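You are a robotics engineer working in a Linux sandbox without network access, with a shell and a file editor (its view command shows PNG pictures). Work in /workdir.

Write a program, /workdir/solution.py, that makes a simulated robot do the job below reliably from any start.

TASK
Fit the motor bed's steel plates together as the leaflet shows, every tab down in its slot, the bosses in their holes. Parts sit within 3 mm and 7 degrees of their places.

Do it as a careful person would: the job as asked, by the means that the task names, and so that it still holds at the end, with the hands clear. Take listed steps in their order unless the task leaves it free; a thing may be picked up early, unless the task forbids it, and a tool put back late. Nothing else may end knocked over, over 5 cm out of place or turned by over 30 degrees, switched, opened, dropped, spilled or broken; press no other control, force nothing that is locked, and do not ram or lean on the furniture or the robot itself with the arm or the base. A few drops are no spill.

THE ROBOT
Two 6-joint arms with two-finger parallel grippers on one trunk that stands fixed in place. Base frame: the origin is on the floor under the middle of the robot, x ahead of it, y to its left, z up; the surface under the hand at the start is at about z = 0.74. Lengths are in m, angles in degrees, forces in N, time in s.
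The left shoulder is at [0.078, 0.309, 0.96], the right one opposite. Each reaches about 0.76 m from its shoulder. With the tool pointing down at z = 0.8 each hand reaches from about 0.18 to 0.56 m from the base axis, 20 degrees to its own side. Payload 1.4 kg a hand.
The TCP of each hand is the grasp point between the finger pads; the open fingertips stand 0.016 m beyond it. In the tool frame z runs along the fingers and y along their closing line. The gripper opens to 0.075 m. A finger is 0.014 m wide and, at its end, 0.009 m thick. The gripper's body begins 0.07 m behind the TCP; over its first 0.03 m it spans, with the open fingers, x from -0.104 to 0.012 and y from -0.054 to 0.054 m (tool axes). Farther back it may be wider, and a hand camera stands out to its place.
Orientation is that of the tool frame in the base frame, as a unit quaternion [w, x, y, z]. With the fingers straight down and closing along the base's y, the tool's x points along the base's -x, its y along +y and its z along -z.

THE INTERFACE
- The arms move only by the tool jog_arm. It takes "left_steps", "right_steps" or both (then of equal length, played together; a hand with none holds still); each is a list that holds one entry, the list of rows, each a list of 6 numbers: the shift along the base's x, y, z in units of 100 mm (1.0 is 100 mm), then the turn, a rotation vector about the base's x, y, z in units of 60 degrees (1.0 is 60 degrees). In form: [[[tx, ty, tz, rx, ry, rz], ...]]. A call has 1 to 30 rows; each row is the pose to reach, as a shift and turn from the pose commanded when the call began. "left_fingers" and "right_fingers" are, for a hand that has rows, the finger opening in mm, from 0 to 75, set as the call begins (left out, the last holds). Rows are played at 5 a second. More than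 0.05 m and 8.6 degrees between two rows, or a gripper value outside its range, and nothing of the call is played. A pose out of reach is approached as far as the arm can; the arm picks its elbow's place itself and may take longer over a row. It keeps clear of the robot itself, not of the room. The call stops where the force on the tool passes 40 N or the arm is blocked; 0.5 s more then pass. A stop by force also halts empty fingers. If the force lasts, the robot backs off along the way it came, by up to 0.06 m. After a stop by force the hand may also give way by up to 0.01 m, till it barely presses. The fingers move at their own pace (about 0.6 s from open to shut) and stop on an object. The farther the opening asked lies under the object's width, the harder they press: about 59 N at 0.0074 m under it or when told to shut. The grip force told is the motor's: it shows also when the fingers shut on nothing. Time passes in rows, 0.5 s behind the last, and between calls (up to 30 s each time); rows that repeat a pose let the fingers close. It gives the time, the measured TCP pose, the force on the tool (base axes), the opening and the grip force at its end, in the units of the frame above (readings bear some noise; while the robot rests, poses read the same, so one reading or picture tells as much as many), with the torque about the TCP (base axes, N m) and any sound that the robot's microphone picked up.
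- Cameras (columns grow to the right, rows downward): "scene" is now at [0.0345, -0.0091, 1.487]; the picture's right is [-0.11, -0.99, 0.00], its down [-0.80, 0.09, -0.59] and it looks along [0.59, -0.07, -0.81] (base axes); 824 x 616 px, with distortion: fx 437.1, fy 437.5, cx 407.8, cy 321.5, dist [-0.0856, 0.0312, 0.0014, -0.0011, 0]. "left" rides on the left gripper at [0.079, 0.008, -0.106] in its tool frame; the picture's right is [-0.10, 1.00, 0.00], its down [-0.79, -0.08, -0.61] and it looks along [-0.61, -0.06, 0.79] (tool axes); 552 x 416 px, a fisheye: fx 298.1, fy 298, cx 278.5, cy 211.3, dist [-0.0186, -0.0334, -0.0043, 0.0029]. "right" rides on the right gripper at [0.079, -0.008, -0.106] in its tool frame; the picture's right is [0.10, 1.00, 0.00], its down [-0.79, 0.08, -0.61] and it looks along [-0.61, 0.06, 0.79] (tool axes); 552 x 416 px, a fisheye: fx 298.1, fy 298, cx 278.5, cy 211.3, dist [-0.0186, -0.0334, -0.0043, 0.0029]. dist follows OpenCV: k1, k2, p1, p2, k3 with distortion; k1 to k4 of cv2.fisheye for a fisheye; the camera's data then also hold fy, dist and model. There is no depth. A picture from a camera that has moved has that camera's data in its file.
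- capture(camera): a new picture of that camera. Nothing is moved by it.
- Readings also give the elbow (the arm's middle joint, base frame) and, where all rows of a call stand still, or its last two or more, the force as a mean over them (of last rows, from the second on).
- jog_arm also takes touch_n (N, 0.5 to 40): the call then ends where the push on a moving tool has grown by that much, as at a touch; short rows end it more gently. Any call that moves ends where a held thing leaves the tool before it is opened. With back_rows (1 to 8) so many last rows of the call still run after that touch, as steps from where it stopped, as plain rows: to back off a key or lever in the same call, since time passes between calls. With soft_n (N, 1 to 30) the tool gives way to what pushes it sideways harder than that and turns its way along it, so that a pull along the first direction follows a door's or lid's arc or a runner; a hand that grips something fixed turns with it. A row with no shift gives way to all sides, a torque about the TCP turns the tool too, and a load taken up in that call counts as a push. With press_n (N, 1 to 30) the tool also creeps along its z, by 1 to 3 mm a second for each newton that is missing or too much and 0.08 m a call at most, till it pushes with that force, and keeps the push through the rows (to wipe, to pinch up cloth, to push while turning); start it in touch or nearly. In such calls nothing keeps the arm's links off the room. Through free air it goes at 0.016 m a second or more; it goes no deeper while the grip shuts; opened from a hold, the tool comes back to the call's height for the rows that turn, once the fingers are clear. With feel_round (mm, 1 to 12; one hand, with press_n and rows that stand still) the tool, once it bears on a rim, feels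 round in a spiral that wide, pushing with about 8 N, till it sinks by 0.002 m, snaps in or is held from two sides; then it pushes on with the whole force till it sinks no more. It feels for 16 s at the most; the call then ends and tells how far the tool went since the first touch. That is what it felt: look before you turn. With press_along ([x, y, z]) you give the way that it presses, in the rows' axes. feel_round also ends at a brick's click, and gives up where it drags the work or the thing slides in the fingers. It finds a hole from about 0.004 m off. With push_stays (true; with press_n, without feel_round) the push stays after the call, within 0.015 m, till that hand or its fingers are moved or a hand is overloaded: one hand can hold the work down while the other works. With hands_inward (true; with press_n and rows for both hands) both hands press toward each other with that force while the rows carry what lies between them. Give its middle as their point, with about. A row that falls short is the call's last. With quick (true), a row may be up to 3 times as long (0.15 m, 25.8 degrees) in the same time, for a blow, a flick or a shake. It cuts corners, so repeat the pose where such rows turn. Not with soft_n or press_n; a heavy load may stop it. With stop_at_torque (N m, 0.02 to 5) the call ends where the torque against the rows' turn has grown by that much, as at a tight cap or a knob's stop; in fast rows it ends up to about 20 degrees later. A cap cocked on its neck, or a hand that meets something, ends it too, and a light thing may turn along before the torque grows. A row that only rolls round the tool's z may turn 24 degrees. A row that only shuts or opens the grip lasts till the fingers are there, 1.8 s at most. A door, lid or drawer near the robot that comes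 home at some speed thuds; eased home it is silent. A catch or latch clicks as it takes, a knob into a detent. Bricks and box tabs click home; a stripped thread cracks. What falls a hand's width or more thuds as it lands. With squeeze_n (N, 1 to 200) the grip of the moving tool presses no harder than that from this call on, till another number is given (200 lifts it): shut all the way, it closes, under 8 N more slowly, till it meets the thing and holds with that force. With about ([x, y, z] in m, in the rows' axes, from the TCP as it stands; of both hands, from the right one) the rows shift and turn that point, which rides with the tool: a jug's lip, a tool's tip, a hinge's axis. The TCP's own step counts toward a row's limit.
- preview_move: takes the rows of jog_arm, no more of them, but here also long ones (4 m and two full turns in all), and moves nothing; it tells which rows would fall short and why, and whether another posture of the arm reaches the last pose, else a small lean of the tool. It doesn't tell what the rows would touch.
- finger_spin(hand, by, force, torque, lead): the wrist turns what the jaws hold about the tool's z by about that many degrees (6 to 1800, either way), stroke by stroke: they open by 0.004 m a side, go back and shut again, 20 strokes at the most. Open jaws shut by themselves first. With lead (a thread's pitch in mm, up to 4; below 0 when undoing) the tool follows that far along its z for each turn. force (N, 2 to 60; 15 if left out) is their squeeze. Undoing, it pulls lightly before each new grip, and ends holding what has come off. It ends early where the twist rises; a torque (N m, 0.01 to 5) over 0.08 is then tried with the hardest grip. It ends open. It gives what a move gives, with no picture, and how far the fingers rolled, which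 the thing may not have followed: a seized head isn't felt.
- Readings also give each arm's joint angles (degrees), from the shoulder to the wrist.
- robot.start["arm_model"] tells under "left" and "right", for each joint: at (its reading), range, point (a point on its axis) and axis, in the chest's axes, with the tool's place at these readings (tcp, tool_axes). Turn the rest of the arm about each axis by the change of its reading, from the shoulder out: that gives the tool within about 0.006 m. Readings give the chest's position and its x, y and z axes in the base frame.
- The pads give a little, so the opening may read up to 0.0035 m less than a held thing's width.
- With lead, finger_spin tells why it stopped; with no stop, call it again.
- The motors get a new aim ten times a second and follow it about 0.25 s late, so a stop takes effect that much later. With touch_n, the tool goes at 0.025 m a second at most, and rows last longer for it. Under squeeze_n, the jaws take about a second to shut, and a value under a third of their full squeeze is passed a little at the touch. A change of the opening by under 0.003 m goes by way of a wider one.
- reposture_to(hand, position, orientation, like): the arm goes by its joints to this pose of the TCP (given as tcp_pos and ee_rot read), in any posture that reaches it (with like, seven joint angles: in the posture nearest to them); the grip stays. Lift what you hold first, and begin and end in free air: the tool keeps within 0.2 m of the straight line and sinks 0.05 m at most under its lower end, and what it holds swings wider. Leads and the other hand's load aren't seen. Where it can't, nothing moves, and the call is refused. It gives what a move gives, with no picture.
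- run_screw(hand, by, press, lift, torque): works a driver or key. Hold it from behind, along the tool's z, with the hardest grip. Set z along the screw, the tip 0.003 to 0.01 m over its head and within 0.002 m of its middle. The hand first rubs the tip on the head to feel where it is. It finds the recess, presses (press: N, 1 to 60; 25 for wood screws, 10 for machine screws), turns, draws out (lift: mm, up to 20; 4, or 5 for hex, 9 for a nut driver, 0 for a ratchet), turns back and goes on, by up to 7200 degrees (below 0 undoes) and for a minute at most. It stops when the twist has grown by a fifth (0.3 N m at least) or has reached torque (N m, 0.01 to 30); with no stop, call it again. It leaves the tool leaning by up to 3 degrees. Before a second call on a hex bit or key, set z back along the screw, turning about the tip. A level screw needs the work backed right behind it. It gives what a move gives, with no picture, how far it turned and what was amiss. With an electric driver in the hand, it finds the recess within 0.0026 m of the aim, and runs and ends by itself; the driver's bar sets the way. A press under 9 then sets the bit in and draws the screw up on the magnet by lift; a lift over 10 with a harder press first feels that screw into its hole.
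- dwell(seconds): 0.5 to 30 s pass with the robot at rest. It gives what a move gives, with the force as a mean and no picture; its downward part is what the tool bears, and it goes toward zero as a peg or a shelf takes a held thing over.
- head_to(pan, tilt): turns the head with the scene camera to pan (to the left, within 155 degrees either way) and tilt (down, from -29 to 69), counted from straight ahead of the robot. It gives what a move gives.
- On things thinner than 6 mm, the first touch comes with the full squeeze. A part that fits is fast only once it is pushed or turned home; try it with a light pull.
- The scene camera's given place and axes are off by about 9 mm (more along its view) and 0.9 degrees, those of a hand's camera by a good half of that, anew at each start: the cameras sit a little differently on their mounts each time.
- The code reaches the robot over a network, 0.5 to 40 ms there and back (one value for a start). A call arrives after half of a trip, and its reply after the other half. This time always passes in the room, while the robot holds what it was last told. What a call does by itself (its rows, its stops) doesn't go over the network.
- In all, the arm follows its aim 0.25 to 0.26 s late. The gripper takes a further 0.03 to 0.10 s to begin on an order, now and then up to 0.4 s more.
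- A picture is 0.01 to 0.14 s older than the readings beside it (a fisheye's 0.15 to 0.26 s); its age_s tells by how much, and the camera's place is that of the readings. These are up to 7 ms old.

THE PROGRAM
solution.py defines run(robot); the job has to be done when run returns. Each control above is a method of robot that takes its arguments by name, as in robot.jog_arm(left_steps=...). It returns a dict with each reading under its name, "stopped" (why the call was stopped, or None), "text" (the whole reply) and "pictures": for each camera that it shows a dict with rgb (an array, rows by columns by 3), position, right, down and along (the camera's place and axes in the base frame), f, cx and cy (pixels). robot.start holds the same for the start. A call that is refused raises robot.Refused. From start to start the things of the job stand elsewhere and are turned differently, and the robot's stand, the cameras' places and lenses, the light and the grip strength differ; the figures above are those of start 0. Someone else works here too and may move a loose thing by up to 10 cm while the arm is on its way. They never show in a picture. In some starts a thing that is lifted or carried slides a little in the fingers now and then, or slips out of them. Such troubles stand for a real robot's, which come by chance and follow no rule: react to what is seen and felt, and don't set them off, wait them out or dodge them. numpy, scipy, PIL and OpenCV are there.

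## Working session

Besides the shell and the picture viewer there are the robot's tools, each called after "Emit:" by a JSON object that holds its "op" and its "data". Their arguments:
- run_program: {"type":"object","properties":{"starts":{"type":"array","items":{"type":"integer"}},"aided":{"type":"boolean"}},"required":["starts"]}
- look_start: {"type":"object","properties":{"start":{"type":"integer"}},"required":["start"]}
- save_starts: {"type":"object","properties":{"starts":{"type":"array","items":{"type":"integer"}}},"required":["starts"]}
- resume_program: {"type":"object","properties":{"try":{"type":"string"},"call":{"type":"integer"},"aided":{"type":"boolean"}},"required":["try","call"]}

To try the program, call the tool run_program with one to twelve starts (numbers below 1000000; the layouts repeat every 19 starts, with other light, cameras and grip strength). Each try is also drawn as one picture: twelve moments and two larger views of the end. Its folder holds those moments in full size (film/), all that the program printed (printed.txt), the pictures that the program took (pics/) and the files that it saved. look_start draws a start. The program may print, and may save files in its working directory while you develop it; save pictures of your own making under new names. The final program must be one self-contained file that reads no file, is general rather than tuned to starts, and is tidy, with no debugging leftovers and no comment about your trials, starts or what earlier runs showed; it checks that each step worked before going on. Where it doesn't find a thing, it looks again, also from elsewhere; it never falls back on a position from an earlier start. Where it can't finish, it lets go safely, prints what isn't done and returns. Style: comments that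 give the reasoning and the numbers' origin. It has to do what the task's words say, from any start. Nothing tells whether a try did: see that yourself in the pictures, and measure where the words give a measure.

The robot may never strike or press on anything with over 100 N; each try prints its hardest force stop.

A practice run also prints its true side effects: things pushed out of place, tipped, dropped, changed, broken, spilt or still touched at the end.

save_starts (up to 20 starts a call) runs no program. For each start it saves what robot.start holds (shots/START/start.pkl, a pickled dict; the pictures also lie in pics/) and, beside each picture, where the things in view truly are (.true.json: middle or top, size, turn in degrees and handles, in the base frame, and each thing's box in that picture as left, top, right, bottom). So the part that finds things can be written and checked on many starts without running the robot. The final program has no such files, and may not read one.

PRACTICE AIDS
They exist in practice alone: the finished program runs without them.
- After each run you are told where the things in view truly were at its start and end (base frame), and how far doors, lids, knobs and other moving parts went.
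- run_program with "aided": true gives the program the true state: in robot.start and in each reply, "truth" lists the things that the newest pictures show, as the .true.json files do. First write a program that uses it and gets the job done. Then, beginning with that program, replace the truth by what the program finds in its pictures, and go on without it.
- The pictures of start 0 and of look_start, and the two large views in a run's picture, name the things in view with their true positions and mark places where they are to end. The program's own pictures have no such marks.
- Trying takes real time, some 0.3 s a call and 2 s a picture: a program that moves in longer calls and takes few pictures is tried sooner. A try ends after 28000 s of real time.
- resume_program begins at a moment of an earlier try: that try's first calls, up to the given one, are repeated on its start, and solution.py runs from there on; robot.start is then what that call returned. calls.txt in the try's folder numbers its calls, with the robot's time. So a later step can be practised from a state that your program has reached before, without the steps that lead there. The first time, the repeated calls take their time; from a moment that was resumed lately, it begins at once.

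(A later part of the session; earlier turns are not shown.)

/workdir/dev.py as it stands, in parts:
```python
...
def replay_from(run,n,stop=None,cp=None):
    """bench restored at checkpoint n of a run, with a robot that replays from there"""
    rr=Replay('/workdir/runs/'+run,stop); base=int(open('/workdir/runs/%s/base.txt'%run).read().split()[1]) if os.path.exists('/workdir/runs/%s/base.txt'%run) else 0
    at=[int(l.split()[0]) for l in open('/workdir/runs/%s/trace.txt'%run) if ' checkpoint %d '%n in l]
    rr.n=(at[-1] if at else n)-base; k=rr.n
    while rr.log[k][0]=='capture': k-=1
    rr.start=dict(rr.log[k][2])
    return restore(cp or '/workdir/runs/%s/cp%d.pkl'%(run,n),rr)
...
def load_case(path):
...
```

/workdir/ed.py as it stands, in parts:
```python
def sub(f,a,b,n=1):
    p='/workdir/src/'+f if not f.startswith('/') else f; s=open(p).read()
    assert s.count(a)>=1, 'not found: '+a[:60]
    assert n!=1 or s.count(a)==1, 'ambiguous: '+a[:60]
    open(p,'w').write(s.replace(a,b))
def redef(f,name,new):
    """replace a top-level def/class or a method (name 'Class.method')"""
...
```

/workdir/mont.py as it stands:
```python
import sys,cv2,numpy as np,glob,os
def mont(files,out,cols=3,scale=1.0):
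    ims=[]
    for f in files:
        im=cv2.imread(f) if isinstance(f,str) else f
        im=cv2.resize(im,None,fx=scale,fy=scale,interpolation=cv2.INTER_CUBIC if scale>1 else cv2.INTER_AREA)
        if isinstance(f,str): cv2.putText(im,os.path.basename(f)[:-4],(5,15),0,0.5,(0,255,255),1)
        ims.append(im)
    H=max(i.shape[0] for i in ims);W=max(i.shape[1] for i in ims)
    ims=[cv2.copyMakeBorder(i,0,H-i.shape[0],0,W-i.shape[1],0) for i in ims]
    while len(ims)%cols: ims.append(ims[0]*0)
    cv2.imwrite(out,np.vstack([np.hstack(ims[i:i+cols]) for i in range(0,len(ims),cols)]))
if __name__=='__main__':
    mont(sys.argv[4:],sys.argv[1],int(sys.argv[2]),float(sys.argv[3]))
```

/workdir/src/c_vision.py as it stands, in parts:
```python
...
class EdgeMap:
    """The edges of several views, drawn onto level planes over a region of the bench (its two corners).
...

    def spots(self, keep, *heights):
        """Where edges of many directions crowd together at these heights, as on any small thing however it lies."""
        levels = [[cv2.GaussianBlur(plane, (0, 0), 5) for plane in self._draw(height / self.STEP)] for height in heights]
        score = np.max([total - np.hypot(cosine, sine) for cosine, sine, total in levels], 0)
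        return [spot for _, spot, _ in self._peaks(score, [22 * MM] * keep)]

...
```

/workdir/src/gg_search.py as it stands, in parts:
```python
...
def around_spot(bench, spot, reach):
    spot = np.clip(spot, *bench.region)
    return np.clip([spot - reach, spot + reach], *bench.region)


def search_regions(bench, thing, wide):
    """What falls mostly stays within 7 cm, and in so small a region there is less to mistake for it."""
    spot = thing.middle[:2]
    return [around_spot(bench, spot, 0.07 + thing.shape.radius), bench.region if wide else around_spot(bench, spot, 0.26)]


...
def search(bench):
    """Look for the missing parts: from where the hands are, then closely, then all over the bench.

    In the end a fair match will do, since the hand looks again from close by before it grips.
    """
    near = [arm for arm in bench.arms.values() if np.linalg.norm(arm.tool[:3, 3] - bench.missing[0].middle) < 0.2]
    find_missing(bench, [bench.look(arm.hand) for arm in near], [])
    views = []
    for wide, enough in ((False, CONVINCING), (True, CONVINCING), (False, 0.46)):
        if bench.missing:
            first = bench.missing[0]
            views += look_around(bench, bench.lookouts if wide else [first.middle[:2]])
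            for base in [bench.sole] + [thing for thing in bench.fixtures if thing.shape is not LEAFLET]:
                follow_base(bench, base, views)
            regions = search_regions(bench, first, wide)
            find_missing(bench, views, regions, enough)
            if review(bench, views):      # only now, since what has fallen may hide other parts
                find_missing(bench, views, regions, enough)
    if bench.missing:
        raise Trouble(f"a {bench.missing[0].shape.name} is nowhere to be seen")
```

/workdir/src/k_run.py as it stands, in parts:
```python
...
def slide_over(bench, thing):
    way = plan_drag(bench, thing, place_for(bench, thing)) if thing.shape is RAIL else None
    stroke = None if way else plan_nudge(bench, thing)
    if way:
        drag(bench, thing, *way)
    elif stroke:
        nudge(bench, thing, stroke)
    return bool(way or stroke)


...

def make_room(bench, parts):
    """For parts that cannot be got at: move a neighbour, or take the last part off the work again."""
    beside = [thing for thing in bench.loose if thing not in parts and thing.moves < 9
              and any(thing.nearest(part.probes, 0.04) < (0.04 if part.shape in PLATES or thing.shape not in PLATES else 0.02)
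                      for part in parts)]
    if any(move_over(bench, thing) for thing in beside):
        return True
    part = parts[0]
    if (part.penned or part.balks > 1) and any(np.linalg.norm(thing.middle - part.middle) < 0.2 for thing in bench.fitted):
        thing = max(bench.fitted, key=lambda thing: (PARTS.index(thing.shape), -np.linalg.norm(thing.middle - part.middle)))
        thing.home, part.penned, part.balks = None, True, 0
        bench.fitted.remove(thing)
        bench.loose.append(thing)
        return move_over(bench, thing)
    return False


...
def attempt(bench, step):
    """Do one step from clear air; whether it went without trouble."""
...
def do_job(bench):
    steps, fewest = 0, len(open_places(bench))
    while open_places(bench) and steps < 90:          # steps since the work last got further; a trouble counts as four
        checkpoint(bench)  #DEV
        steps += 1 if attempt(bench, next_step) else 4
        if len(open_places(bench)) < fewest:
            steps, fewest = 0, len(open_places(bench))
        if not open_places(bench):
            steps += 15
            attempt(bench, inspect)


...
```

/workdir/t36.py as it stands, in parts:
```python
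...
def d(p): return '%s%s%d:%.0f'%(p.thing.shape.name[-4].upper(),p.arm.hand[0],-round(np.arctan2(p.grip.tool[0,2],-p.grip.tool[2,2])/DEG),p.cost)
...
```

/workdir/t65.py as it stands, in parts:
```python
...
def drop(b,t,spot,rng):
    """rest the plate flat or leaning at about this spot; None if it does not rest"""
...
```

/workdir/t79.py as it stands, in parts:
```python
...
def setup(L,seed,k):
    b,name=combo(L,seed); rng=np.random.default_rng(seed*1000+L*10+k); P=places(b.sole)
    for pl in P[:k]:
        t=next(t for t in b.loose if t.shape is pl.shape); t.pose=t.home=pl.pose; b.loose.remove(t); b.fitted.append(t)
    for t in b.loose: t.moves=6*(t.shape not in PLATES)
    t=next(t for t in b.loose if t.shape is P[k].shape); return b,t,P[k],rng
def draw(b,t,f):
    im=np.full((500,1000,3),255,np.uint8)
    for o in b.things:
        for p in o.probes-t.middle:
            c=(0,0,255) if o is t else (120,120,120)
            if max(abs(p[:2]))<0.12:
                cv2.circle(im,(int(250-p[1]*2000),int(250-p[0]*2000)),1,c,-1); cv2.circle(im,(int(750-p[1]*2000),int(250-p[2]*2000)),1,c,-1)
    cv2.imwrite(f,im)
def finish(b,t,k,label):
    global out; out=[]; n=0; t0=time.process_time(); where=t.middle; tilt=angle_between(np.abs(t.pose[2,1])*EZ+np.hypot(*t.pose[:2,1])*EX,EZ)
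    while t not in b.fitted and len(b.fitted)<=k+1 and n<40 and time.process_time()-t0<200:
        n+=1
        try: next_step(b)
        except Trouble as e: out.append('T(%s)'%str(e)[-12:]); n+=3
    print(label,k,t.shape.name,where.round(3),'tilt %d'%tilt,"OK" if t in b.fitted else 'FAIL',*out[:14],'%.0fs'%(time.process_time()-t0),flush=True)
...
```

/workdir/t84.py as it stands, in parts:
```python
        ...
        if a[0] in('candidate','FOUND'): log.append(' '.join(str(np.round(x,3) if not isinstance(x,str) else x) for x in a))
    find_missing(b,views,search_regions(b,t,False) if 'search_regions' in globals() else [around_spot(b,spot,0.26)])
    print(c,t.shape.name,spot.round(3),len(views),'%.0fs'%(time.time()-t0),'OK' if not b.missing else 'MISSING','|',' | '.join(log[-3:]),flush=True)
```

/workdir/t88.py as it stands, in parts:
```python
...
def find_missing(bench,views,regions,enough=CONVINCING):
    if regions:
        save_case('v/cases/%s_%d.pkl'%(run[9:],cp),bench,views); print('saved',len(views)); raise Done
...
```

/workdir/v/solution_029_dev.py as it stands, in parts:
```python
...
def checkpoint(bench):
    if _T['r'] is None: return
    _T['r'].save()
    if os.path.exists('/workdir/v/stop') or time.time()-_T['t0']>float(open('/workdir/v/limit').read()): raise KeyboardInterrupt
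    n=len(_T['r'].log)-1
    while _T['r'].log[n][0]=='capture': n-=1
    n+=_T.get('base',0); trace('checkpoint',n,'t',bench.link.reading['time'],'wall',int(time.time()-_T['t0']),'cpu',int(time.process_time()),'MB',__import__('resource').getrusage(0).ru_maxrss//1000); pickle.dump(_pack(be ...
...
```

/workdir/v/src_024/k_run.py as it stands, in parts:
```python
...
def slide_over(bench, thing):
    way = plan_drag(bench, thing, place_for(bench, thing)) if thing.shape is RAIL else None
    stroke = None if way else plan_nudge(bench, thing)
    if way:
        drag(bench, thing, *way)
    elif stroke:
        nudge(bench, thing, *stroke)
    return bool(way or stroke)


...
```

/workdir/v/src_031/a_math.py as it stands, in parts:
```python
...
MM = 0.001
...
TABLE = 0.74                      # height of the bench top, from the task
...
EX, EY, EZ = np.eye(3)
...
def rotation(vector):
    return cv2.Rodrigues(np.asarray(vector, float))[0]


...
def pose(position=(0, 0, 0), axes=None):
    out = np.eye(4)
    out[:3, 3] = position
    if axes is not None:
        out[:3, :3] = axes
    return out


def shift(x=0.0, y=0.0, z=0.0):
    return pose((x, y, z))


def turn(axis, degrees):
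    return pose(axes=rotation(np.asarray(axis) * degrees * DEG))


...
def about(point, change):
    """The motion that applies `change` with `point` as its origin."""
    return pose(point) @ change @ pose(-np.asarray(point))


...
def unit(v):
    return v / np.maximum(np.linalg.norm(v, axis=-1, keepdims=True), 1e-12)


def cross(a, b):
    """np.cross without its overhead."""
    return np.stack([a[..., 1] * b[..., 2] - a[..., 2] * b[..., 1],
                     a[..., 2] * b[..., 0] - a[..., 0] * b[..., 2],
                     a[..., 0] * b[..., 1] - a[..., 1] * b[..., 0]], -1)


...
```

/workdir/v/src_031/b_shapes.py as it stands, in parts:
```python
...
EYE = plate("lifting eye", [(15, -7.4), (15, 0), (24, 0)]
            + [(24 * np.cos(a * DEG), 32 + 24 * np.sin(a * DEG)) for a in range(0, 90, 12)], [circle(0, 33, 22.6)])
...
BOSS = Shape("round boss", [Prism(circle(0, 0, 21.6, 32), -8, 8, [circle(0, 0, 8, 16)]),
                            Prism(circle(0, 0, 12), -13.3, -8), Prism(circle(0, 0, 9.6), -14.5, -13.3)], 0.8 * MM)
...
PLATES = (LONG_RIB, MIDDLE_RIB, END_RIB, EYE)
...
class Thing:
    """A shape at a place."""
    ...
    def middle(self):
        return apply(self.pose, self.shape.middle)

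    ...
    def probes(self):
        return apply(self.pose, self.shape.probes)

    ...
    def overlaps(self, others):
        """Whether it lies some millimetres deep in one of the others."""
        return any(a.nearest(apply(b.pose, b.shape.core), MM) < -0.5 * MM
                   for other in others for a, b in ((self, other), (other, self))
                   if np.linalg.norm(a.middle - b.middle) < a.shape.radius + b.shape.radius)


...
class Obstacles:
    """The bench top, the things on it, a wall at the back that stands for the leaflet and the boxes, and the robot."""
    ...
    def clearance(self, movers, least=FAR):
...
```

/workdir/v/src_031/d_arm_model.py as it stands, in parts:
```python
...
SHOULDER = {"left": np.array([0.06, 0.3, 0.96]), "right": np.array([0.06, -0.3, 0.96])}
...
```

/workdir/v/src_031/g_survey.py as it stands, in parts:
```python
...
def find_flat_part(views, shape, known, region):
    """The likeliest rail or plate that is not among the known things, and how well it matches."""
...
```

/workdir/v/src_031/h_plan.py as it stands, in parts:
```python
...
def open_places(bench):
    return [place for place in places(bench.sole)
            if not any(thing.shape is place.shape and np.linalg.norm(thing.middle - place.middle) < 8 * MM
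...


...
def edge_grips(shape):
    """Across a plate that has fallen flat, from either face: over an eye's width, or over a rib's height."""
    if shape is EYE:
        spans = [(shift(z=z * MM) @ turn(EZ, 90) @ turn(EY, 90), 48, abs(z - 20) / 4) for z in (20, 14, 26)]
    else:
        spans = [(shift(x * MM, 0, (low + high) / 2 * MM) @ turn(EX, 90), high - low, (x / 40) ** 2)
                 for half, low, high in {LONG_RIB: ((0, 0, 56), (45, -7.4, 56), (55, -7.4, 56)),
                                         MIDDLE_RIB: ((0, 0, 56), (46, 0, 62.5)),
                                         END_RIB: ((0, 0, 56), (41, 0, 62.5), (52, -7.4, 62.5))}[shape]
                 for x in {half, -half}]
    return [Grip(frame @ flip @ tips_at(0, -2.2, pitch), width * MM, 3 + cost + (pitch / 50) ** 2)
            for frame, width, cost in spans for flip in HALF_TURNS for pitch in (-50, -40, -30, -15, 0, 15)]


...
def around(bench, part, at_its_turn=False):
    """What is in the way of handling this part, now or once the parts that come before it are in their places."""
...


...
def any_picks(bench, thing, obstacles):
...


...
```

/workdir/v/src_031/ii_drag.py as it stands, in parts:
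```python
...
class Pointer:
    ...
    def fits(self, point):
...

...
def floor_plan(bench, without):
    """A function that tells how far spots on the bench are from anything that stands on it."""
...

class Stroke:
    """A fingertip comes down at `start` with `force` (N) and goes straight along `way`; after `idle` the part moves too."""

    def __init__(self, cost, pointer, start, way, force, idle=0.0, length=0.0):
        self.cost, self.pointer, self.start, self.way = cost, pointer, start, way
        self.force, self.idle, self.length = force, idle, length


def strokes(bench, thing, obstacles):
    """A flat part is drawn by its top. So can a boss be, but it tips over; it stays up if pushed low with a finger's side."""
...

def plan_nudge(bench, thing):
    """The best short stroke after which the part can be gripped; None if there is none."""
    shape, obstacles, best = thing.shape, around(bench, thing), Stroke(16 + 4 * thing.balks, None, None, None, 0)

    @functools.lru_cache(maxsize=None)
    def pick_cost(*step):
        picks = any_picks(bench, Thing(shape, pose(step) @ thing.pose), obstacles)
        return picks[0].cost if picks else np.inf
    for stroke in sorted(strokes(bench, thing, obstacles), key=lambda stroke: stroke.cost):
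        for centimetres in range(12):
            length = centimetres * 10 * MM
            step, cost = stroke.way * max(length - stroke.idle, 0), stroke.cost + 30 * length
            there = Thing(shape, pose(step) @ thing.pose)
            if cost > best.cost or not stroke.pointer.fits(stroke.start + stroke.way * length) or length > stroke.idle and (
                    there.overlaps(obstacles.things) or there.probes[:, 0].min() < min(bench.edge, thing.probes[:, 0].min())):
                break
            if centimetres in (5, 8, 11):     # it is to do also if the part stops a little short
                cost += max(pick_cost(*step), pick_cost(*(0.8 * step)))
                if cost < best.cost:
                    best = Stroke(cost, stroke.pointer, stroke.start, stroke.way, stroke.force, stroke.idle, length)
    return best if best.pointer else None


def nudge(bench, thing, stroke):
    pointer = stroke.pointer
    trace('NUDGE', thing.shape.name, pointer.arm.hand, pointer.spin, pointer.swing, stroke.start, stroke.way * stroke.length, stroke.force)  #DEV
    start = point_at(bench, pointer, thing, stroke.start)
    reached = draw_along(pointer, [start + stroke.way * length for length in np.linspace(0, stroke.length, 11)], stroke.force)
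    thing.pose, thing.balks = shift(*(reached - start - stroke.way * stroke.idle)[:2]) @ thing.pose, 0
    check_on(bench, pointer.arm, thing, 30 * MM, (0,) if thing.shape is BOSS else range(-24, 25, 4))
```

```bash
cd /workdir && python3 - <<'E'
import cv2
a=cv2.imread('v/m.jpg')[150:700,560:1200]; b=cv2.imread('runs/031_start121/s0354_found.jpg'); b=cv2.resize(b,None,fx=550/600,fy=550/600)
import numpy as np
cv2.imwrite('v/m2.jpg',np.hstack([a,b[:550,:1320]]))
E
cat > /tmp/a.py <<'E'
exec(open('/workdir/dev.py').read())
cv2.setNumThreads(1); show=lambda *a:None
p=np.array([0.295,-0.214,0.764])
for c in ('122_296','122_wide'):
    b,views,_=load_case('v/cases/%s.pkl'%c); t0=time.time()
    em=EdgeMap(views,b.region,b.things)
    print(c,'spots',[tuple(np.round(s,2).tolist()) for s in em.spots(10,8*MM,20*MM,32*MM)],'%.0fs'%(time.time()-t0))
    for r in (0.07,0.12,0.2):
        t0=time.time(); m,t=find_flat_part(views,EYE,b.things,around_spot(b,p[:2],r)); print(r,round(m,2),t and t.middle.round(3),t and t.pose[2,:3].round(2),'%.0fs'%(time.time()-t0))
E
python3 /tmp/a.py
```

```text
122_296 spots [(0.32, -0.22), (0.3, 0.54), (0.28, -0.21), (0.3, -0.64), (0.29, 0.52), (0.28, -0.17), (0.3, -0.52), (0.34, -0.2), (0.31, -0.24), (0.29, -0.5)] 1s
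0.07 0.6 [ 0.3  -0.22  0.76] [ 1.    0.01 -0.  ] 8s
0.12 0.62 [ 0.3  -0.22  0.76] [-1.   -0.01 -0.01] 7s
0.2 0.65 [ 0.3  -0.22  0.76] [ 1.    0.01 -0.  ] 6s
122_wide spots [(0.33, -0.21), (0.28, -0.2), (0.3, 0.54), (0.3, -0.22), (0.3, -0.52), (0.31, -0.19), (0.29, -0.29), (0.28, -0.22), (0.29, -0.18), (0.3, -0.64)] 3s
0.07 0.61 [ 0.3  -0.22  0.76] [-1.   -0.01  0.01] 17s
0.12 0.61 [ 0.3  -0.22  0.76] [-1.   -0.01  0.01] 17s
0.2 0.61 [ 0.3  -0.22  0.76] [-1.   -0.01  0.01] 22s
```

View /workdir/v/m2.jpg

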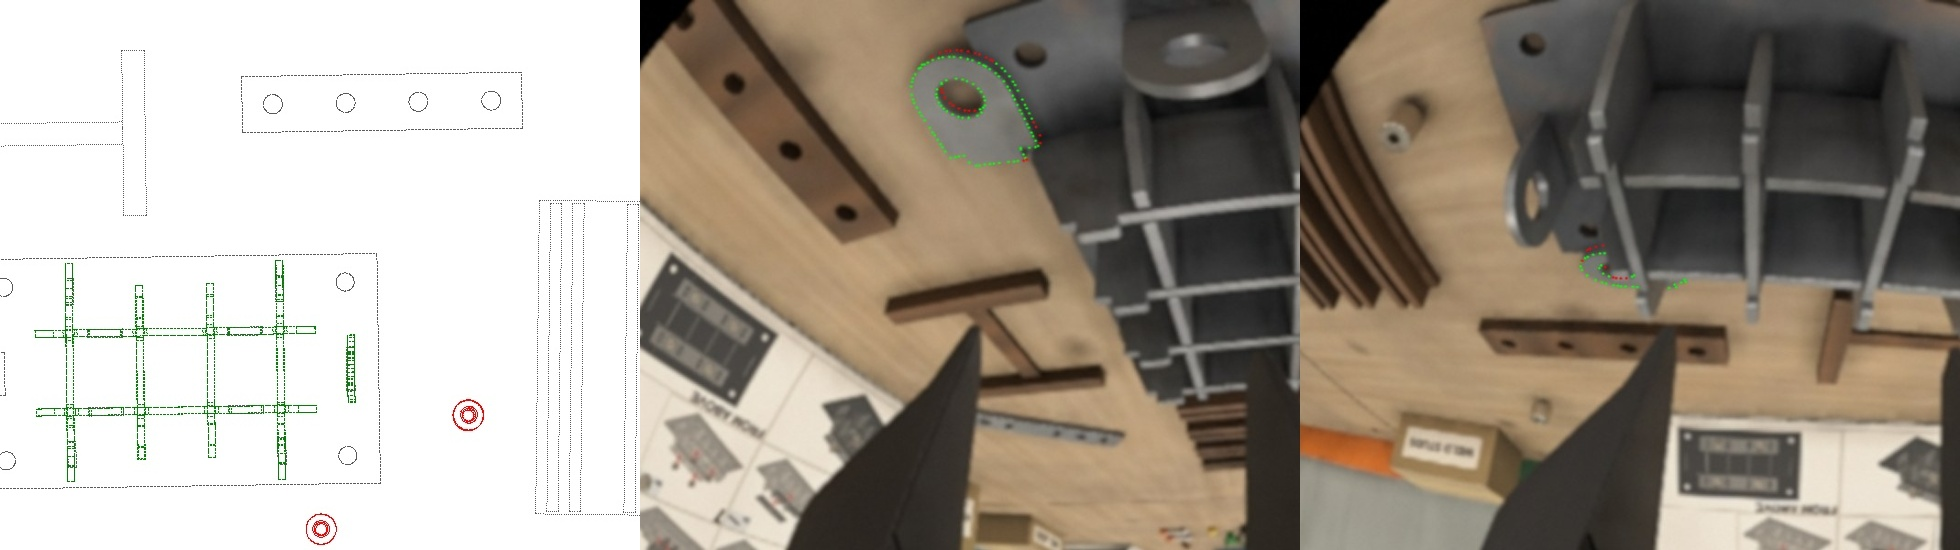

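```bash
cd /workdir && cat t87.py; sed -n 1,60p t61.py | cut -c1-260; grep -n "\.spots(" src/*.py
```

```text
# dry: a boss fallen on or beside the nearly finished work
_n=__name__; __name__='x'
exec(open('t79.py').read())
_take=take
def take(b,plan): plan.thing.penned=False; _take(b,plan)
_put=put_down
def put_down(b,arm,goal):
    t=arm.held; _put(b,arm,goal)
    if t.shape is BOSS and -0.6<t.pose[2,2]<-0.3:
        out.append('tip'); t.pose=shift(*t.middle[:2])@resting(BOSS,0,90,0,[heading(t.pose[:3,2])])[0]
def boss_drop(L,seed,d=None,tilt=None):
    global out
    b,t,place,rng=setup(L,seed,13); c=b.sole.pose[:2,3]
    for _ in range(100):
        spot=c+(d if d is not None else [rng.uniform(-0.09,0.11),rng.uniform(-0.1,0.1)]); tl=rng.choice([0,90,90,48,180]) if tilt is None else tilt
        others=[o for o in b.things if o is not t]
        t.pose=shift(*spot)@resting(BOSS,0,tl,8*(abs(spot[0]-c[0])<0.08),[rng.uniform(0,360)])[0]
        if Obstacles(others).clearance([t])>-0.5*MM: break
    where=(t.middle-b.sole.pose[:3,3]).round(3); out=[]; n=0; t0=time.process_time(); least=13
    while open_places(b) and n<60 and time.process_time()-t0<500:
        n+=1; least=min(least,len(b.fitted))
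        try: next_step(b)
        except Trouble as e: out.append('T(%s)'%str(e)[-12:]); n+=3
    print('L%d/%d'%(L,seed),where,'tilt',tl,'FAIL' if open_places(b) else 'OK','least',least,'steps',n,*[o.replace(' ','')[:9] for o in out],'%.0fs'%(time.process_time()-t0),flush=True)
if sys.argv[1]=='one': boss_drop(int(sys.argv[2]),int(sys.argv[3]))
elif sys.argv[1]=='a':
    boss_drop(17,0,np.array([0.1,0.04]),180); boss_drop(17,1,np.array([0.075,-0.02]),90); boss_drop(14,1,np.array([0.008,0.05]),48)
else:
  for seed in map(int,sys.argv[1].split(',')):
    for L in (8,4,14,6,17): boss_drop(L,seed)
# dry run from the first checkpoints of real runs
exec(open('t36.py').read().split('for s in map')[0])
def first_cp(run):
    for n in sorted(int(os.path.basename(f)[2:-4]) for f in glob.glob('/workdir/runs/%s/cp*.pkl'%run)):
        class R: start=pickle.load(open('/workdir/shots/0/start.pkl','rb'))
        b=restore('/workdir/runs/%s/cp%d.pkl'%(run,n),R)
        if not b.missing: return b
def dry(b,name):
    global out
    t0=time.process_time(); out=[]; n=0
    while open_places(b) and n<50:
        n+=1
        try: next_step(b)
        except Trouble as e:
            out.append('TROUBLE(%s)'%e); n+=8
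    print(name,'OK' if not open_places(b) else 'FAIL',*out,'%.0fs'%(time.process_time()-t0),flush=True)
if __name__=='__main__':
  for run in sys.argv[1:]: dry(first_cp(run),run+' L%d'%(int(run.split('start')[1])%19))
src/g_survey.py:176:    high = [spot for spot in edge_map.spots(4, 80 * MM) if surfaces(spot, known).max() > 50 * MM]
src/g_survey.py:177:    for spot in high + edge_map.spots(count + 9, 12 * MM, 20 * MM):
```

```bash
cd /workdir && cat t79.py | cut -c1-240; echo ----; sed '/^for s in map/,$d' t36.py | cut -c1-220
cat > /tmp/e.py <<'E'
from ed import *
sub('c_vision.py','''    def spots(self, keep, *heights):''','''    def spots(self, keep, *heights, apart=22 * MM):''')
sub('c_vision.py','[22 * MM] * keep','[apart] * keep')
redef('gg_search.py','search_regions','''def search_regions(bench, views, thing, wide):
    """Small regions come first, as there is less in them to mistake for a part.

    What falls mostly stays within 7 cm; what has rolled away shows as a crowd of edges that nothing known explains.
    """
    spot, radius = thing.middle[:2], thing.shape.radius
    whole = bench.region if wide else around_spot(bench, spot, 0.26)
    crowds = [] if thing.shape is BOSS else EdgeMap(views, whole, bench.things).spots(3, 8 * MM, 20 * MM, 32 * MM, apart=0.08)
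    return [around_spot(bench, middle, 0.07 + radius) for middle in [spot] + crowds] + [whole]
''')
sub('gg_search.py','search_regions(bench, first, wide)','search_regions(bench, views, first, wide)')
sub('h_plan.py','''    """Across a plate that has fallen flat, from either face: over an eye's width, or over a rib's height."""''',
 '''    """Across a plate that has fallen flat, from either face: over its height, or over an eye's width."""''')
sub('h_plan.py','''for z in (20, 14, 26)]
''','''for z in (20, 14, 26)]
        spans.append((shift(z=24.3 * MM) @ turn(EX, 90), 63.4, 2))
''')
redef('ii_drag.py','plan_nudge','''def plan_nudge(bench, thing):
    """The best short stroke after which the part can be gripped.

    Failing that, the one that brings it farthest into the open and into reach, for another to follow; else None.
    """
    shape, obstacles, room = thing.shape, around(bench, thing), floor_plan(bench, thing)

    def awkwardness(step):
        """How far it is beyond where a hand can point down (0.45 m), and what it lacks of 25 mm of room all round."""
        middle = (thing.middle + step)[:2]
        reach = min(np.linalg.norm(middle - shoulder[:2]) for shoulder in SHOULDER.values())
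        return max(reach - 0.45, 0) + 2 * np.mean(np.maximum(25 * MM - room(thing.probes[:, :2] + step[:2]), 0))

    @functools.lru_cache(maxsize=None)
    def pick_cost(*step):
        picks = any_picks(bench, Thing(shape, pose(step) @ thing.pose), obstacles)
        return picks[0].cost if picks else np.inf
    best, hopeful = (16 + 4 * thing.balks, None), (awkwardness(np.zeros(3)) - 15 * MM, None)
    for stroke in sorted(strokes(bench, thing, obstacles), key=lambda stroke: stroke.cost):
        for centimetres in range(12):
            length = centimetres * 10 * MM
            step, cost = stroke.way * max(length - stroke.idle, 0), stroke.cost + 30 * length
            there = Thing(shape, pose(step) @ thing.pose)
            if cost > best[0] or not stroke.pointer.fits(stroke.start + stroke.way * length) or length > stroke.idle and (
                    there.overlaps(obstacles.things) or there.probes[:, 0].min() < min(bench.edge, thing.probes[:, 0].min())):
                break
            if centimetres in (5, 8, 11):     # it is to do also if the part stops a little short
                cost += max(pick_cost(*step), pick_cost(*(0.8 * step)))
                best = min(best, (cost, (stroke, length)), key=lambda entry: entry[0])
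                hopeful = min(hopeful, (awkwardness(step), (stroke, length)), key=lambda entry: entry[0])
    return best[1] or (hopeful[1] if shape in PLATES else None)
''')
redef('ii_drag.py','Stroke','''class Stroke:
    """A fingertip comes down at `start` with `force` (N) and goes straight along `way`; after `idle` the part moves too."""

    def __init__(self, cost, pointer, start, way, force, idle=0.0):
        self.cost, self.pointer, self.start, self.way, self.force, self.idle = cost, pointer, start, way, force, idle
''')
sub('ii_drag.py','"""The best short stroke after which the part can be gripped.','"""The best short stroke, with its length, after which the part can be gripped.')
sub('ii_drag.py','Failing that, the one that brings it farthest','Failing that, the one that brings a plate farthest')
sub('ii_drag.py','def nudge(bench, thing, stroke):','def nudge(bench, thing, stroke, length):')
sub('ii_drag.py','stroke.way * stroke.length, stroke.force)  #DEV','stroke.way * length, stroke.force)  #DEV')
sub('ii_drag.py','[start + stroke.way * length for length in np.linspace(0, stroke.length, 11)]','[start + stroke.way * along for along in np.linspace(0, length, 11)]')
sub('k_run.py','        nudge(bench, thing, stroke)\n','        nudge(bench, thing, *stroke)\n')
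sub('k_run.py','''def make_room(bench, parts):''','''def hemmed_in(bench, part):
    """Whether it is the fitted parts that keep the hands from this one."""
    bare = copy.copy(bench)
    bare.fitted = []
    return (any(np.linalg.norm(thing.middle - part.middle) < 0.2 for thing in bench.fitted)
            and bool(any_picks(bare, part, around(bare, part)) or plan_nudge(bare, part)))


def make_room(bench, parts):''')
sub('k_run.py','''    if (part.penned or part.balks > 1) and any(np.linalg.norm(thing.middle - part.middle) < 0.2 for thing in bench.fitted):''',
'''    if (part.penned or part.balks > 1) and hemmed_in(bench, part):''')
sub('k_run.py','''    steps, fewest = 0, len(open_places(bench))
    while open_places(bench) and steps < 90:          # steps since the work last got further; a trouble counts as four
        checkpoint(bench)  #DEV
        steps += 1 if attempt(bench, next_step) else 4
''','''    """Go on for up to 90 steps without headway. A trouble counts as four steps, a search in vain as fifteen."""
    steps, fewest = 0, len(open_places(bench))
    while open_places(bench) and steps < 90:
        checkpoint(bench)  #DEV
        penalty = 15 if bench.missing else 4
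        steps += 1 if attempt(bench, next_step) else penalty
''')
E
PYTHONPATH=. python3 /tmp/e.py; sed -i 's/search_regions(b,t,False)/search_regions(b,views,t,False)/' t84.py; timeout 200 python3 t84.py 122_296 | cut -c1-250
```

```text
exec(open('t65.py').read().rsplit("def stage",1)[0])
def look_ahead(b): return False
def setup(L,seed,k):
    b,name=combo(L,seed); rng=np.random.default_rng(seed*1000+L*10+k); P=places(b.sole)
    for pl in P[:k]:
        t=next(t for t in b.loose if t.shape is pl.shape); t.pose=t.home=pl.pose; b.loose.remove(t); b.fitted.append(t)
    for t in b.loose: t.moves=6*(t.shape not in PLATES)
    t=next(t for t in b.loose if t.shape is P[k].shape); return b,t,P[k],rng
def draw(b,t,f):
    im=np.full((500,1000,3),255,np.uint8)
    for o in b.things:
        for p in o.probes-t.middle:
            c=(0,0,255) if o is t else (120,120,120)
            if max(abs(p[:2]))<0.12:
                cv2.circle(im,(int(250-p[1]*2000),int(250-p[0]*2000)),1,c,-1); cv2.circle(im,(int(750-p[1]*2000),int(250-p[2]*2000)),1,c,-1)
    cv2.imwrite(f,im)
def finish(b,t,k,label):
    global out; out=[]; n=0; t0=time.process_time(); where=t.middle; tilt=angle_between(np.abs(t.pose[2,1])*EZ+np.hypot(*t.pose[:2,1])*EX,EZ)
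    while t not in b.fitted and len(b.fitted)<=k+1 and n<40 and time.process_time()-t0<200:
        n+=1
        try: next_step(b)
        except Trouble as e: out.append('T(%s)'%str(e)[-12:]); n+=3
    print(label,k,t.shape.name,where.round(3),'tilt %d'%tilt,"OK" if t in b.fitted else 'FAIL',*out[:14],'%.0fs'%(time.process_time()-t0),flush=True)
if __name__=='__main__':
  for seed in map(int,sys.argv[1].split(',')):
    for k in map(int,sys.argv[2].split(',')):
      for L in (8,4,14,6,17):
        b,t,place,rng=setup(L,seed,k); f=rng.uniform(0.3,1); spot=t.middle[:2]*(1-f)+place.middle[:2]*f+rng.normal(size=2)*0.025; spot[0]=max(spot[0],b.edge+0.02)
        t.pose=drop(b,t,spot,rng); draw(b,t,'v/drop_%d_%d_%d.png'%(L,seed,k)); finish(b,t,k,'L%d/%d'%(L,seed))
----
# dry run of the whole job's planning: take/put_down/drag/set_in just teleport
exec(open('t30.py').read().split('if __name__')[0])
def d(p): return '%s%s%d:%.0f'%(p.thing.shape.name[-4].upper(),p.arm.hand[0],-round(np.arctan2(p.grip.tool[0,2],-p.grip.tool[2,2])/DEG),p.cost)
def take(b,p):
    p.thing.pose=p.start; p.arm.held=p.thing; p.arm.grip=inverse(p.grip.tool); p.thing.tried.append((p.arm.hand,p.grip.tool))
    if p.thing.shape not in PLATES or p.cost>4: out.append(d(p))
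def put_down(b,arm,goal): t=arm.held; t.pose=goal; arm.held=None; out[-1]+='>%.2f,%.2f%s'%(*goal[:2,3],'L'*int(lying(t)))
def set_in(b,arm,home):
    t=arm.held; t.pose=home; arm.held=None; assert accept(b,t,home)
    if len(b.fitted) in (1,8): out.append('|')
def drag(b,t,pointer,path): t.pose=trailing(path[:11][-1]); out.append('DRAG%s%d/%d'%(pointer.arm.hand[0],pointer.spin,len(path)))
def nudge(b,t,st): step=st.way*(st.length-st.idle); t.pose=pose(step)@t.pose; out.append('NUDGE%s%d f%d %s'%(st.pointer.arm.hand[0],st.pointer.spin,st.force,step.round(3)))
122_296 lifting eye [ 0.46 -0.15] 5 25s OK | candidate lifting eye [ 0.52 -0.13  0.76] [-0.64  0.76 -0.14] 0.401 | candidate lifting eye [ 0.3  -0.22  0.76] [ 1.    0.01 -0.  ] 0.641 | FOUND lifting eye [ 0.3  -0.22  0.76] [ 1.    0.01 -0.  ]
```

```bash
cd /workdir && sed -i 's/^def nudge(b,t,st): step=st.way\*(st.length-st.idle)/def nudge(b,t,st,length): step=st.way*(length-st.idle)/' t36.py && cat > t89.py <<'E'
_n=__name__; __name__='x'
exec(open('t79.py').read())
show=lambda *a:None
_nudge=nudge
def nudge(b,t,st,length):
    _nudge(b,t,st,length)
    if t.shape in PLATES and Obstacles([o for o in b.things if o is not t],floor=0).clearance([t])>2*MM:
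        up=t.pose[:3,1]*np.sign(t.pose[2,1]); m=t.middle; t.pose=about(m,pose(axes=rotation(unit(cross(up,EZ))*np.arccos(min(1,up[2])))))@t.pose; t.pose=shift(z=TABLE-t.probes[:,2].min())@t.pose
if sys.argv[1]=='real':
    b=replay_from('031_start121',353); t=b.missing.pop() if b.missing else [t for t in b.loose if t.shape is EYE][0]
    if t not in b.loose: b.loose.append(t)
    t.balks=0; finish(b,t,len(b.fitted),'121')
    b,views,_=load_case('v/cases/122_296.pkl'); t=b.missing[0]; _t=trace; trace=lambda *a:None; find_missing(b,views,[around_spot(b,np.array([0.3,-0.22]),0.1)]); finish(b,t,len(b.fitted),'122')
else:
  for seed in map(int,sys.argv[1].split(',')):
    for k in map(int,sys.argv[2].split(',')):
      for L in (8,4,14,7,17):
        b,t,place,rng=setup(L,seed,k); f=rng.uniform(0.3,1); spot=t.middle[:2]*(1-f)+place.middle[:2]*f+rng.normal(size=2)*0.06; spot[0]=max(spot[0],b.edge+0.02)
        t.pose=drop(b,t,spot,rng); draw(b,t,'v/drop_%d_%d_%d.png'%(L,seed,k)); finish(b,t,k,'L%d/%d'%(L,seed))
E
(timeout 240 python3 t89.py real 2>&1 | tail -4 | cut -c1-300;  timeout 150 python3 t89.py 3 7 2>&1 | cut -c1-250) > /tmp/o1 & timeout 240 python3 t89.py 1,2 6,7 2>&1 | cut -c1-250; wait; cat /tmp/o1
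```

```text
L8/1 6 lifting eye [ 0.32 -0.16  0.75] tilt 8 OK Br-40:2>0.41,0.21 Rr0:5>0.44,-0.45  l180:7>0.38,0.54  l0:11>0.36,0.27 | 12s
L4/1 6 lifting eye [ 0.43 -0.13  0.76] tilt 18 OK  r180:5>0.46,-0.36 Br0:2>0.43,-0.45 DRAGr45/7 Rl-20:2>0.37,0.57 Br-30:0>0.40,-0.51 Br-15:0>0.37,-0.57 DRAGr-45/31 Rr-10:6>0.52,-0.45  r0:10>0.41,-0.28 | 21s
L14/1 6 lifting eye [ 0.4  -0.11  0.75] tilt 8 OK Rl-20:2>0.40,0.54 Rr0:6>0.46,-0.39  r180:6>0.43,-0.45  r0:12>0.38,-0.24 | 13s
L7/1 6 lifting eye [ 0.54 -0.28  0.81] tilt 30 FAIL Rr-30:7>0.51,-0.48 T(n as it lies) T(n as it lies)>0.46,0.22 Bl0:6>0.42,0.48 Bl-40:1>0.45,-0.18 Br0:-0>0.45,-0.18 Br-15:-0>0.45,-0.18 Br20:0>0.45,-0.18 Br-30:0>0.45,-0.18 Br-40:1>0.45,-0.18 Bl-50:1>
L17/1 6 lifting eye [ 0.58 -0.17  0.76] tilt 29 FAIL Rl-10:5>0.51,0.51 DRAGl-45/4 Br-40:1>0.48,0.18 NUDGEr45 f10 [0.03 0.04 0.  ] Br-40:1>0.42,0.21 T(n as it lies) T(n as it lies)>0.53,0.27>0.47,0.41>0.51,0.31>0.49,0.36>0.50,-0.29 Rr-50:7>0.42,-0.51 
L8/1 7 lifting eye [0.39 0.05 0.81] tilt 8 OK  r0:8>0.37,-0.28 Br-40:2>0.41,0.21 Rr0:5>0.44,-0.45 | 4s
L4/1 7 lifting eye [0.44 0.11 0.81] tilt 13 FAIL  l0:7>0.42,0.28 DRAGr45/7 Rl-20:2>0.37,0.57 Br-30:0>0.46,-0.36 Br-15:0>0.43,-0.45 DRAGr-45/31 Rr-10:5>0.40,-0.51 T(n as it lies) T(n as it lies)>0.38,0.43 Br20:1>0.37,-0.57 Br0:-0>0.37,-0.57 Br-15:0>0.
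121 7 lifting eye [ 0.57 -0.08  0.75] tilt 11 OK  r90:9>0.52,-0.45  r0:9>0.48,-0.31 | 8s
122 7 lifting eye [ 0.3  -0.22  0.76] tilt 89 OK  r-70:10>0.35,-0.57  r-90:8>0.35,-0.57  r0:9>0.40,-0.28 | 19s
L8/3 7 lifting eye [0.37 0.07 0.81] tilt 0 OK  l0:7>0.39,0.25 Br-40:1>0.46,-0.39 Rr0:5>0.40,-0.51 | 4s
L4/3 7 lifting eye [ 0.38 -0.12  0.78] tilt 34 FAIL  r90:9>0.46,-0.39 DRAGr45/9 Rl-20:2>0.46,0.51 DRAGr-45/38 T(n as it lies) T(n as it lies)>0.45,0.25 Br20:0>0.40,-0.51 Br0:-0>0.40,-0.51 Br-15:0>0.40,-0.51 Br-30:0>0.40,-0.51 Br33:1>0.40,-0.51 Br-40:
L14/3 7 lifting eye [ 0.42 -0.09  0.75] tilt 12 OK Rl-20:2>0.39,0.54 Rr0:5>0.45,-0.39  r180:14>0.42,-0.48  r0:8>0.38,-0.24 | 13s
L7/3 7 lifting eye [ 0.52 -0.07  0.81] tilt 8 FAIL  r0:7>0.49,-0.33 DRAGl45/6 Rr-30:13>0.52,-0.51 T(n as it lies) T(n as it lies)>0.47,0.21>0.46,0.36 Bl-40:5>0.43,-0.18 Br0:-0>0.43,-0.18 Br-15:-0>0.43,-0.18 Br20:0>0.43,-0.18 Br-30:0>0.43,-0.18 Bl-30:
```

```bash
cd /workdir && ls && wc -l src/*.py && diff -r src v/src_031 | head -200
```

```text
a2.py
build.py
dev.py
e1.py
e10.py
e11.py
e12.py
e2.py
e3.py
e4.py
e5.py
e6.py
e7.py
e8.py
e9.py
ed.py
lg.py
mont.py
pics
rec.py
rect.py
runs
shots
solution.py
src
start0
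t1.py
t10.py
t11.py
t12.py
t13.py
t14.py
t15.py
t16.py
t17.py
t18.py
t19.py
t2.py
t20.py
t21.py
t22.py
t23.py
t24.py
t25.py
t26.py
t27.py
t28.py
t29.py
t3.py
t30.py
t31.py
t32.py
t33.py
t34.py
t35.py
t36.py
t37.py
t38.py
t39.py
t4.py
t40.py
t41.py
t42.py
t43.py
t44.py
t45.py
t46.py
t47.py
t48.py
t49.py
t5.py
t50.py
t51.py
t52.py
t53.py
t54.py
t55.py
t56.py
t57.py
t58.py
t59.py
t6.py
t60.py
t61.py
t62.py
t63.py
t64.py
t65.py
t66.py
t67.py
t68.py
t69.py
t7.py
t70.py
t71.py
t72.py
t73.py
t74.py
t75.py
t76.py
t77.py
t78.py
t79.py
t8.py
t80.py
t81.py
t82.py
t83.py
t84.py
t85.py
t86.py
t87.py
t88.py
t89.py
t9.py
tr.sh
v
xbase.py
xkin.py
xkin2.py
   121 src/a_math.py
   254 src/b_shapes.py
   468 src/c_vision.py
   193 src/d_arm_model.py
   183 src/e_arm.py
   230 src/f_bench.py
   227 src/g_survey.py
   161 src/gg_search.py
   381 src/h_plan.py
   120 src/i_handle.py
   250 src/ii_drag.py
   243 src/j_fit.py
   196 src/k_run.py
  3027 total
diff -r src/c_vision.py v/src_031/c_vision.py
347c347
<     def spots(self, keep, *heights, apart=22 * MM):
---
>     def spots(self, keep, *heights):
351c351
<         return [spot for _, spot, _ in self._peaks(score, [apart] * keep)]
---
>         return [spot for _, spot, _ in self._peaks(score, [22 * MM] * keep)]
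diff -r src/gg_search.py v/src_031/gg_search.py
54,62c54,57
< def search_regions(bench, views, thing, wide):
<     """Small regions come first, as there is less in them to mistake for a part.
< 
<     What falls mostly stays within 7 cm; what has rolled away shows as a crowd of edges that nothing known explains.
<     """
<     spot, radius = thing.middle[:2], thing.shape.radius
<     whole = bench.region if wide else around_spot(bench, spot, 0.26)
<     crowds = [] if thing.shape is BOSS else EdgeMap(views, whole, bench.things).spots(3, 8 * MM, 20 * MM, 32 * MM, apart=0.08)
<     return [around_spot(bench, middle, 0.07 + radius) for middle in [spot] + crowds] + [whole]
---
> def search_regions(bench, thing, wide):
>     """What falls mostly stays within 7 cm, and in so small a region there is less to mistake for it."""
>     spot = thing.middle[:2]
>     return [around_spot(bench, spot, 0.07 + thing.shape.radius), bench.region if wide else around_spot(bench, spot, 0.26)]
156c151
<             regions = search_regions(bench, views, first, wide)
---
>             regions = search_regions(bench, first, wide)
diff -r src/h_plan.py v/src_031/h_plan.py
52c52
<     """Across a plate that has fallen flat, from either face: over its height, or over an eye's width."""
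---
>     """Across a plate that has fallen flat, from either face: over an eye's width, or over a rib's height."""
55d54
<         spans.append((shift(z=24.3 * MM) @ turn(EX, 90), 63.4, 2))
diff -r src/ii_drag.py v/src_031/ii_drag.py
189,190c189,191
<     def __init__(self, cost, pointer, start, way, force, idle=0.0):
<         self.cost, self.pointer, self.start, self.way, self.force, self.idle = cost, pointer, start, way, force, idle
---
>     def __init__(self, cost, pointer, start, way, force, idle=0.0, length=0.0):
>         self.cost, self.pointer, self.start, self.way = cost, pointer, start, way
>         self.force, self.idle, self.length = force, idle, length
212,222c213,214
<     """The best short stroke, with its length, after which the part can be gripped.
< 
<     Failing that, the one that brings a plate farthest into the open and into reach, for another to follow; else None.
<     """
<     shape, obstacles, room = thing.shape, around(bench, thing), floor_plan(bench, thing)
< 
<     def awkwardness(step):
<         """How far it is beyond where a hand can point down (0.45 m), and what it lacks of 25 mm of room all round."""
<         middle = (thing.middle + step)[:2]
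<         reach = min(np.linalg.norm(middle - shoulder[:2]) for shoulder in SHOULDER.values())
<         return max(reach - 0.45, 0) + 2 * np.mean(np.maximum(25 * MM - room(thing.probes[:, :2] + step[:2]), 0))
---
>     """The best short stroke after which the part can be gripped; None if there is none."""
>     shape, obstacles, best = thing.shape, around(bench, thing), Stroke(16 + 4 * thing.balks, None, None, None, 0)
228d219
<     best, hopeful = (16 + 4 * thing.balks, None), (awkwardness(np.zeros(3)) - 15 * MM, None)
234c225
<             if cost > best[0] or not stroke.pointer.fits(stroke.start + stroke.way * length) or length > stroke.idle and (
---
>             if cost > best.cost or not stroke.pointer.fits(stroke.start + stroke.way * length) or length > stroke.idle and (
239,241c230,232
<                 best = min(best, (cost, (stroke, length)), key=lambda entry: entry[0])
<                 hopeful = min(hopeful, (awkwardness(step), (stroke, length)), key=lambda entry: entry[0])
<     return best[1] or (hopeful[1] if shape in PLATES else None)
---
>                 if cost < best.cost:
>                     best = Stroke(cost, stroke.pointer, stroke.start, stroke.way, stroke.force, stroke.idle, length)
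>     return best if best.pointer else None
244c235
< def nudge(bench, thing, stroke, length):
---
> def nudge(bench, thing, stroke):
246c237
<     trace('NUDGE', thing.shape.name, pointer.arm.hand, pointer.spin, pointer.swing, stroke.start, stroke.way * length, stroke.force)  #DEV
---
>     trace('NUDGE', thing.shape.name, pointer.arm.hand, pointer.spin, pointer.swing, stroke.start, stroke.way * stroke.length, stroke.force)  #DEV
248c239
<     reached = draw_along(pointer, [start + stroke.way * along for along in np.linspace(0, length, 11)], stroke.force)
---
>     reached = draw_along(pointer, [start + stroke.way * length for length in np.linspace(0, stroke.length, 11)], stroke.force)
diff -r src/k_run.py v/src_031/k_run.py
44c44
<         nudge(bench, thing, *stroke)
---
>         nudge(bench, thing, stroke)
87,94d86
< def hemmed_in(bench, part):
<     """Whether it is the fitted parts that keep the hands from this one."""
<     bare = copy.copy(bench)
<     bare.fitted = []
<     return (any(np.linalg.norm(thing.middle - part.middle) < 0.2 for thing in bench.fitted)
<             and bool(any_picks(bare, part, around(bare, part)) or plan_nudge(bare, part)))
< 
< 
103c95
<     if (part.penned or part.balks > 1) and hemmed_in(bench, part):
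---
>     if (part.penned or part.balks > 1) and any(np.linalg.norm(thing.middle - part.middle) < 0.2 for thing in bench.fitted):
167d158
<     """Go on for up to 90 steps without headway. A trouble counts as four steps, a search in vain as fifteen."""
169c160
<     while open_places(bench) and steps < 90:
---
>     while open_places(bench) and steps < 90:          # steps since the work last got further; a trouble counts as four
171,172c162
<         penalty = 15 if bench.missing else 4
<         steps += 1 if attempt(bench, next_step) else penalty
---
>         steps += 1 if attempt(bench, next_step) else 4
```

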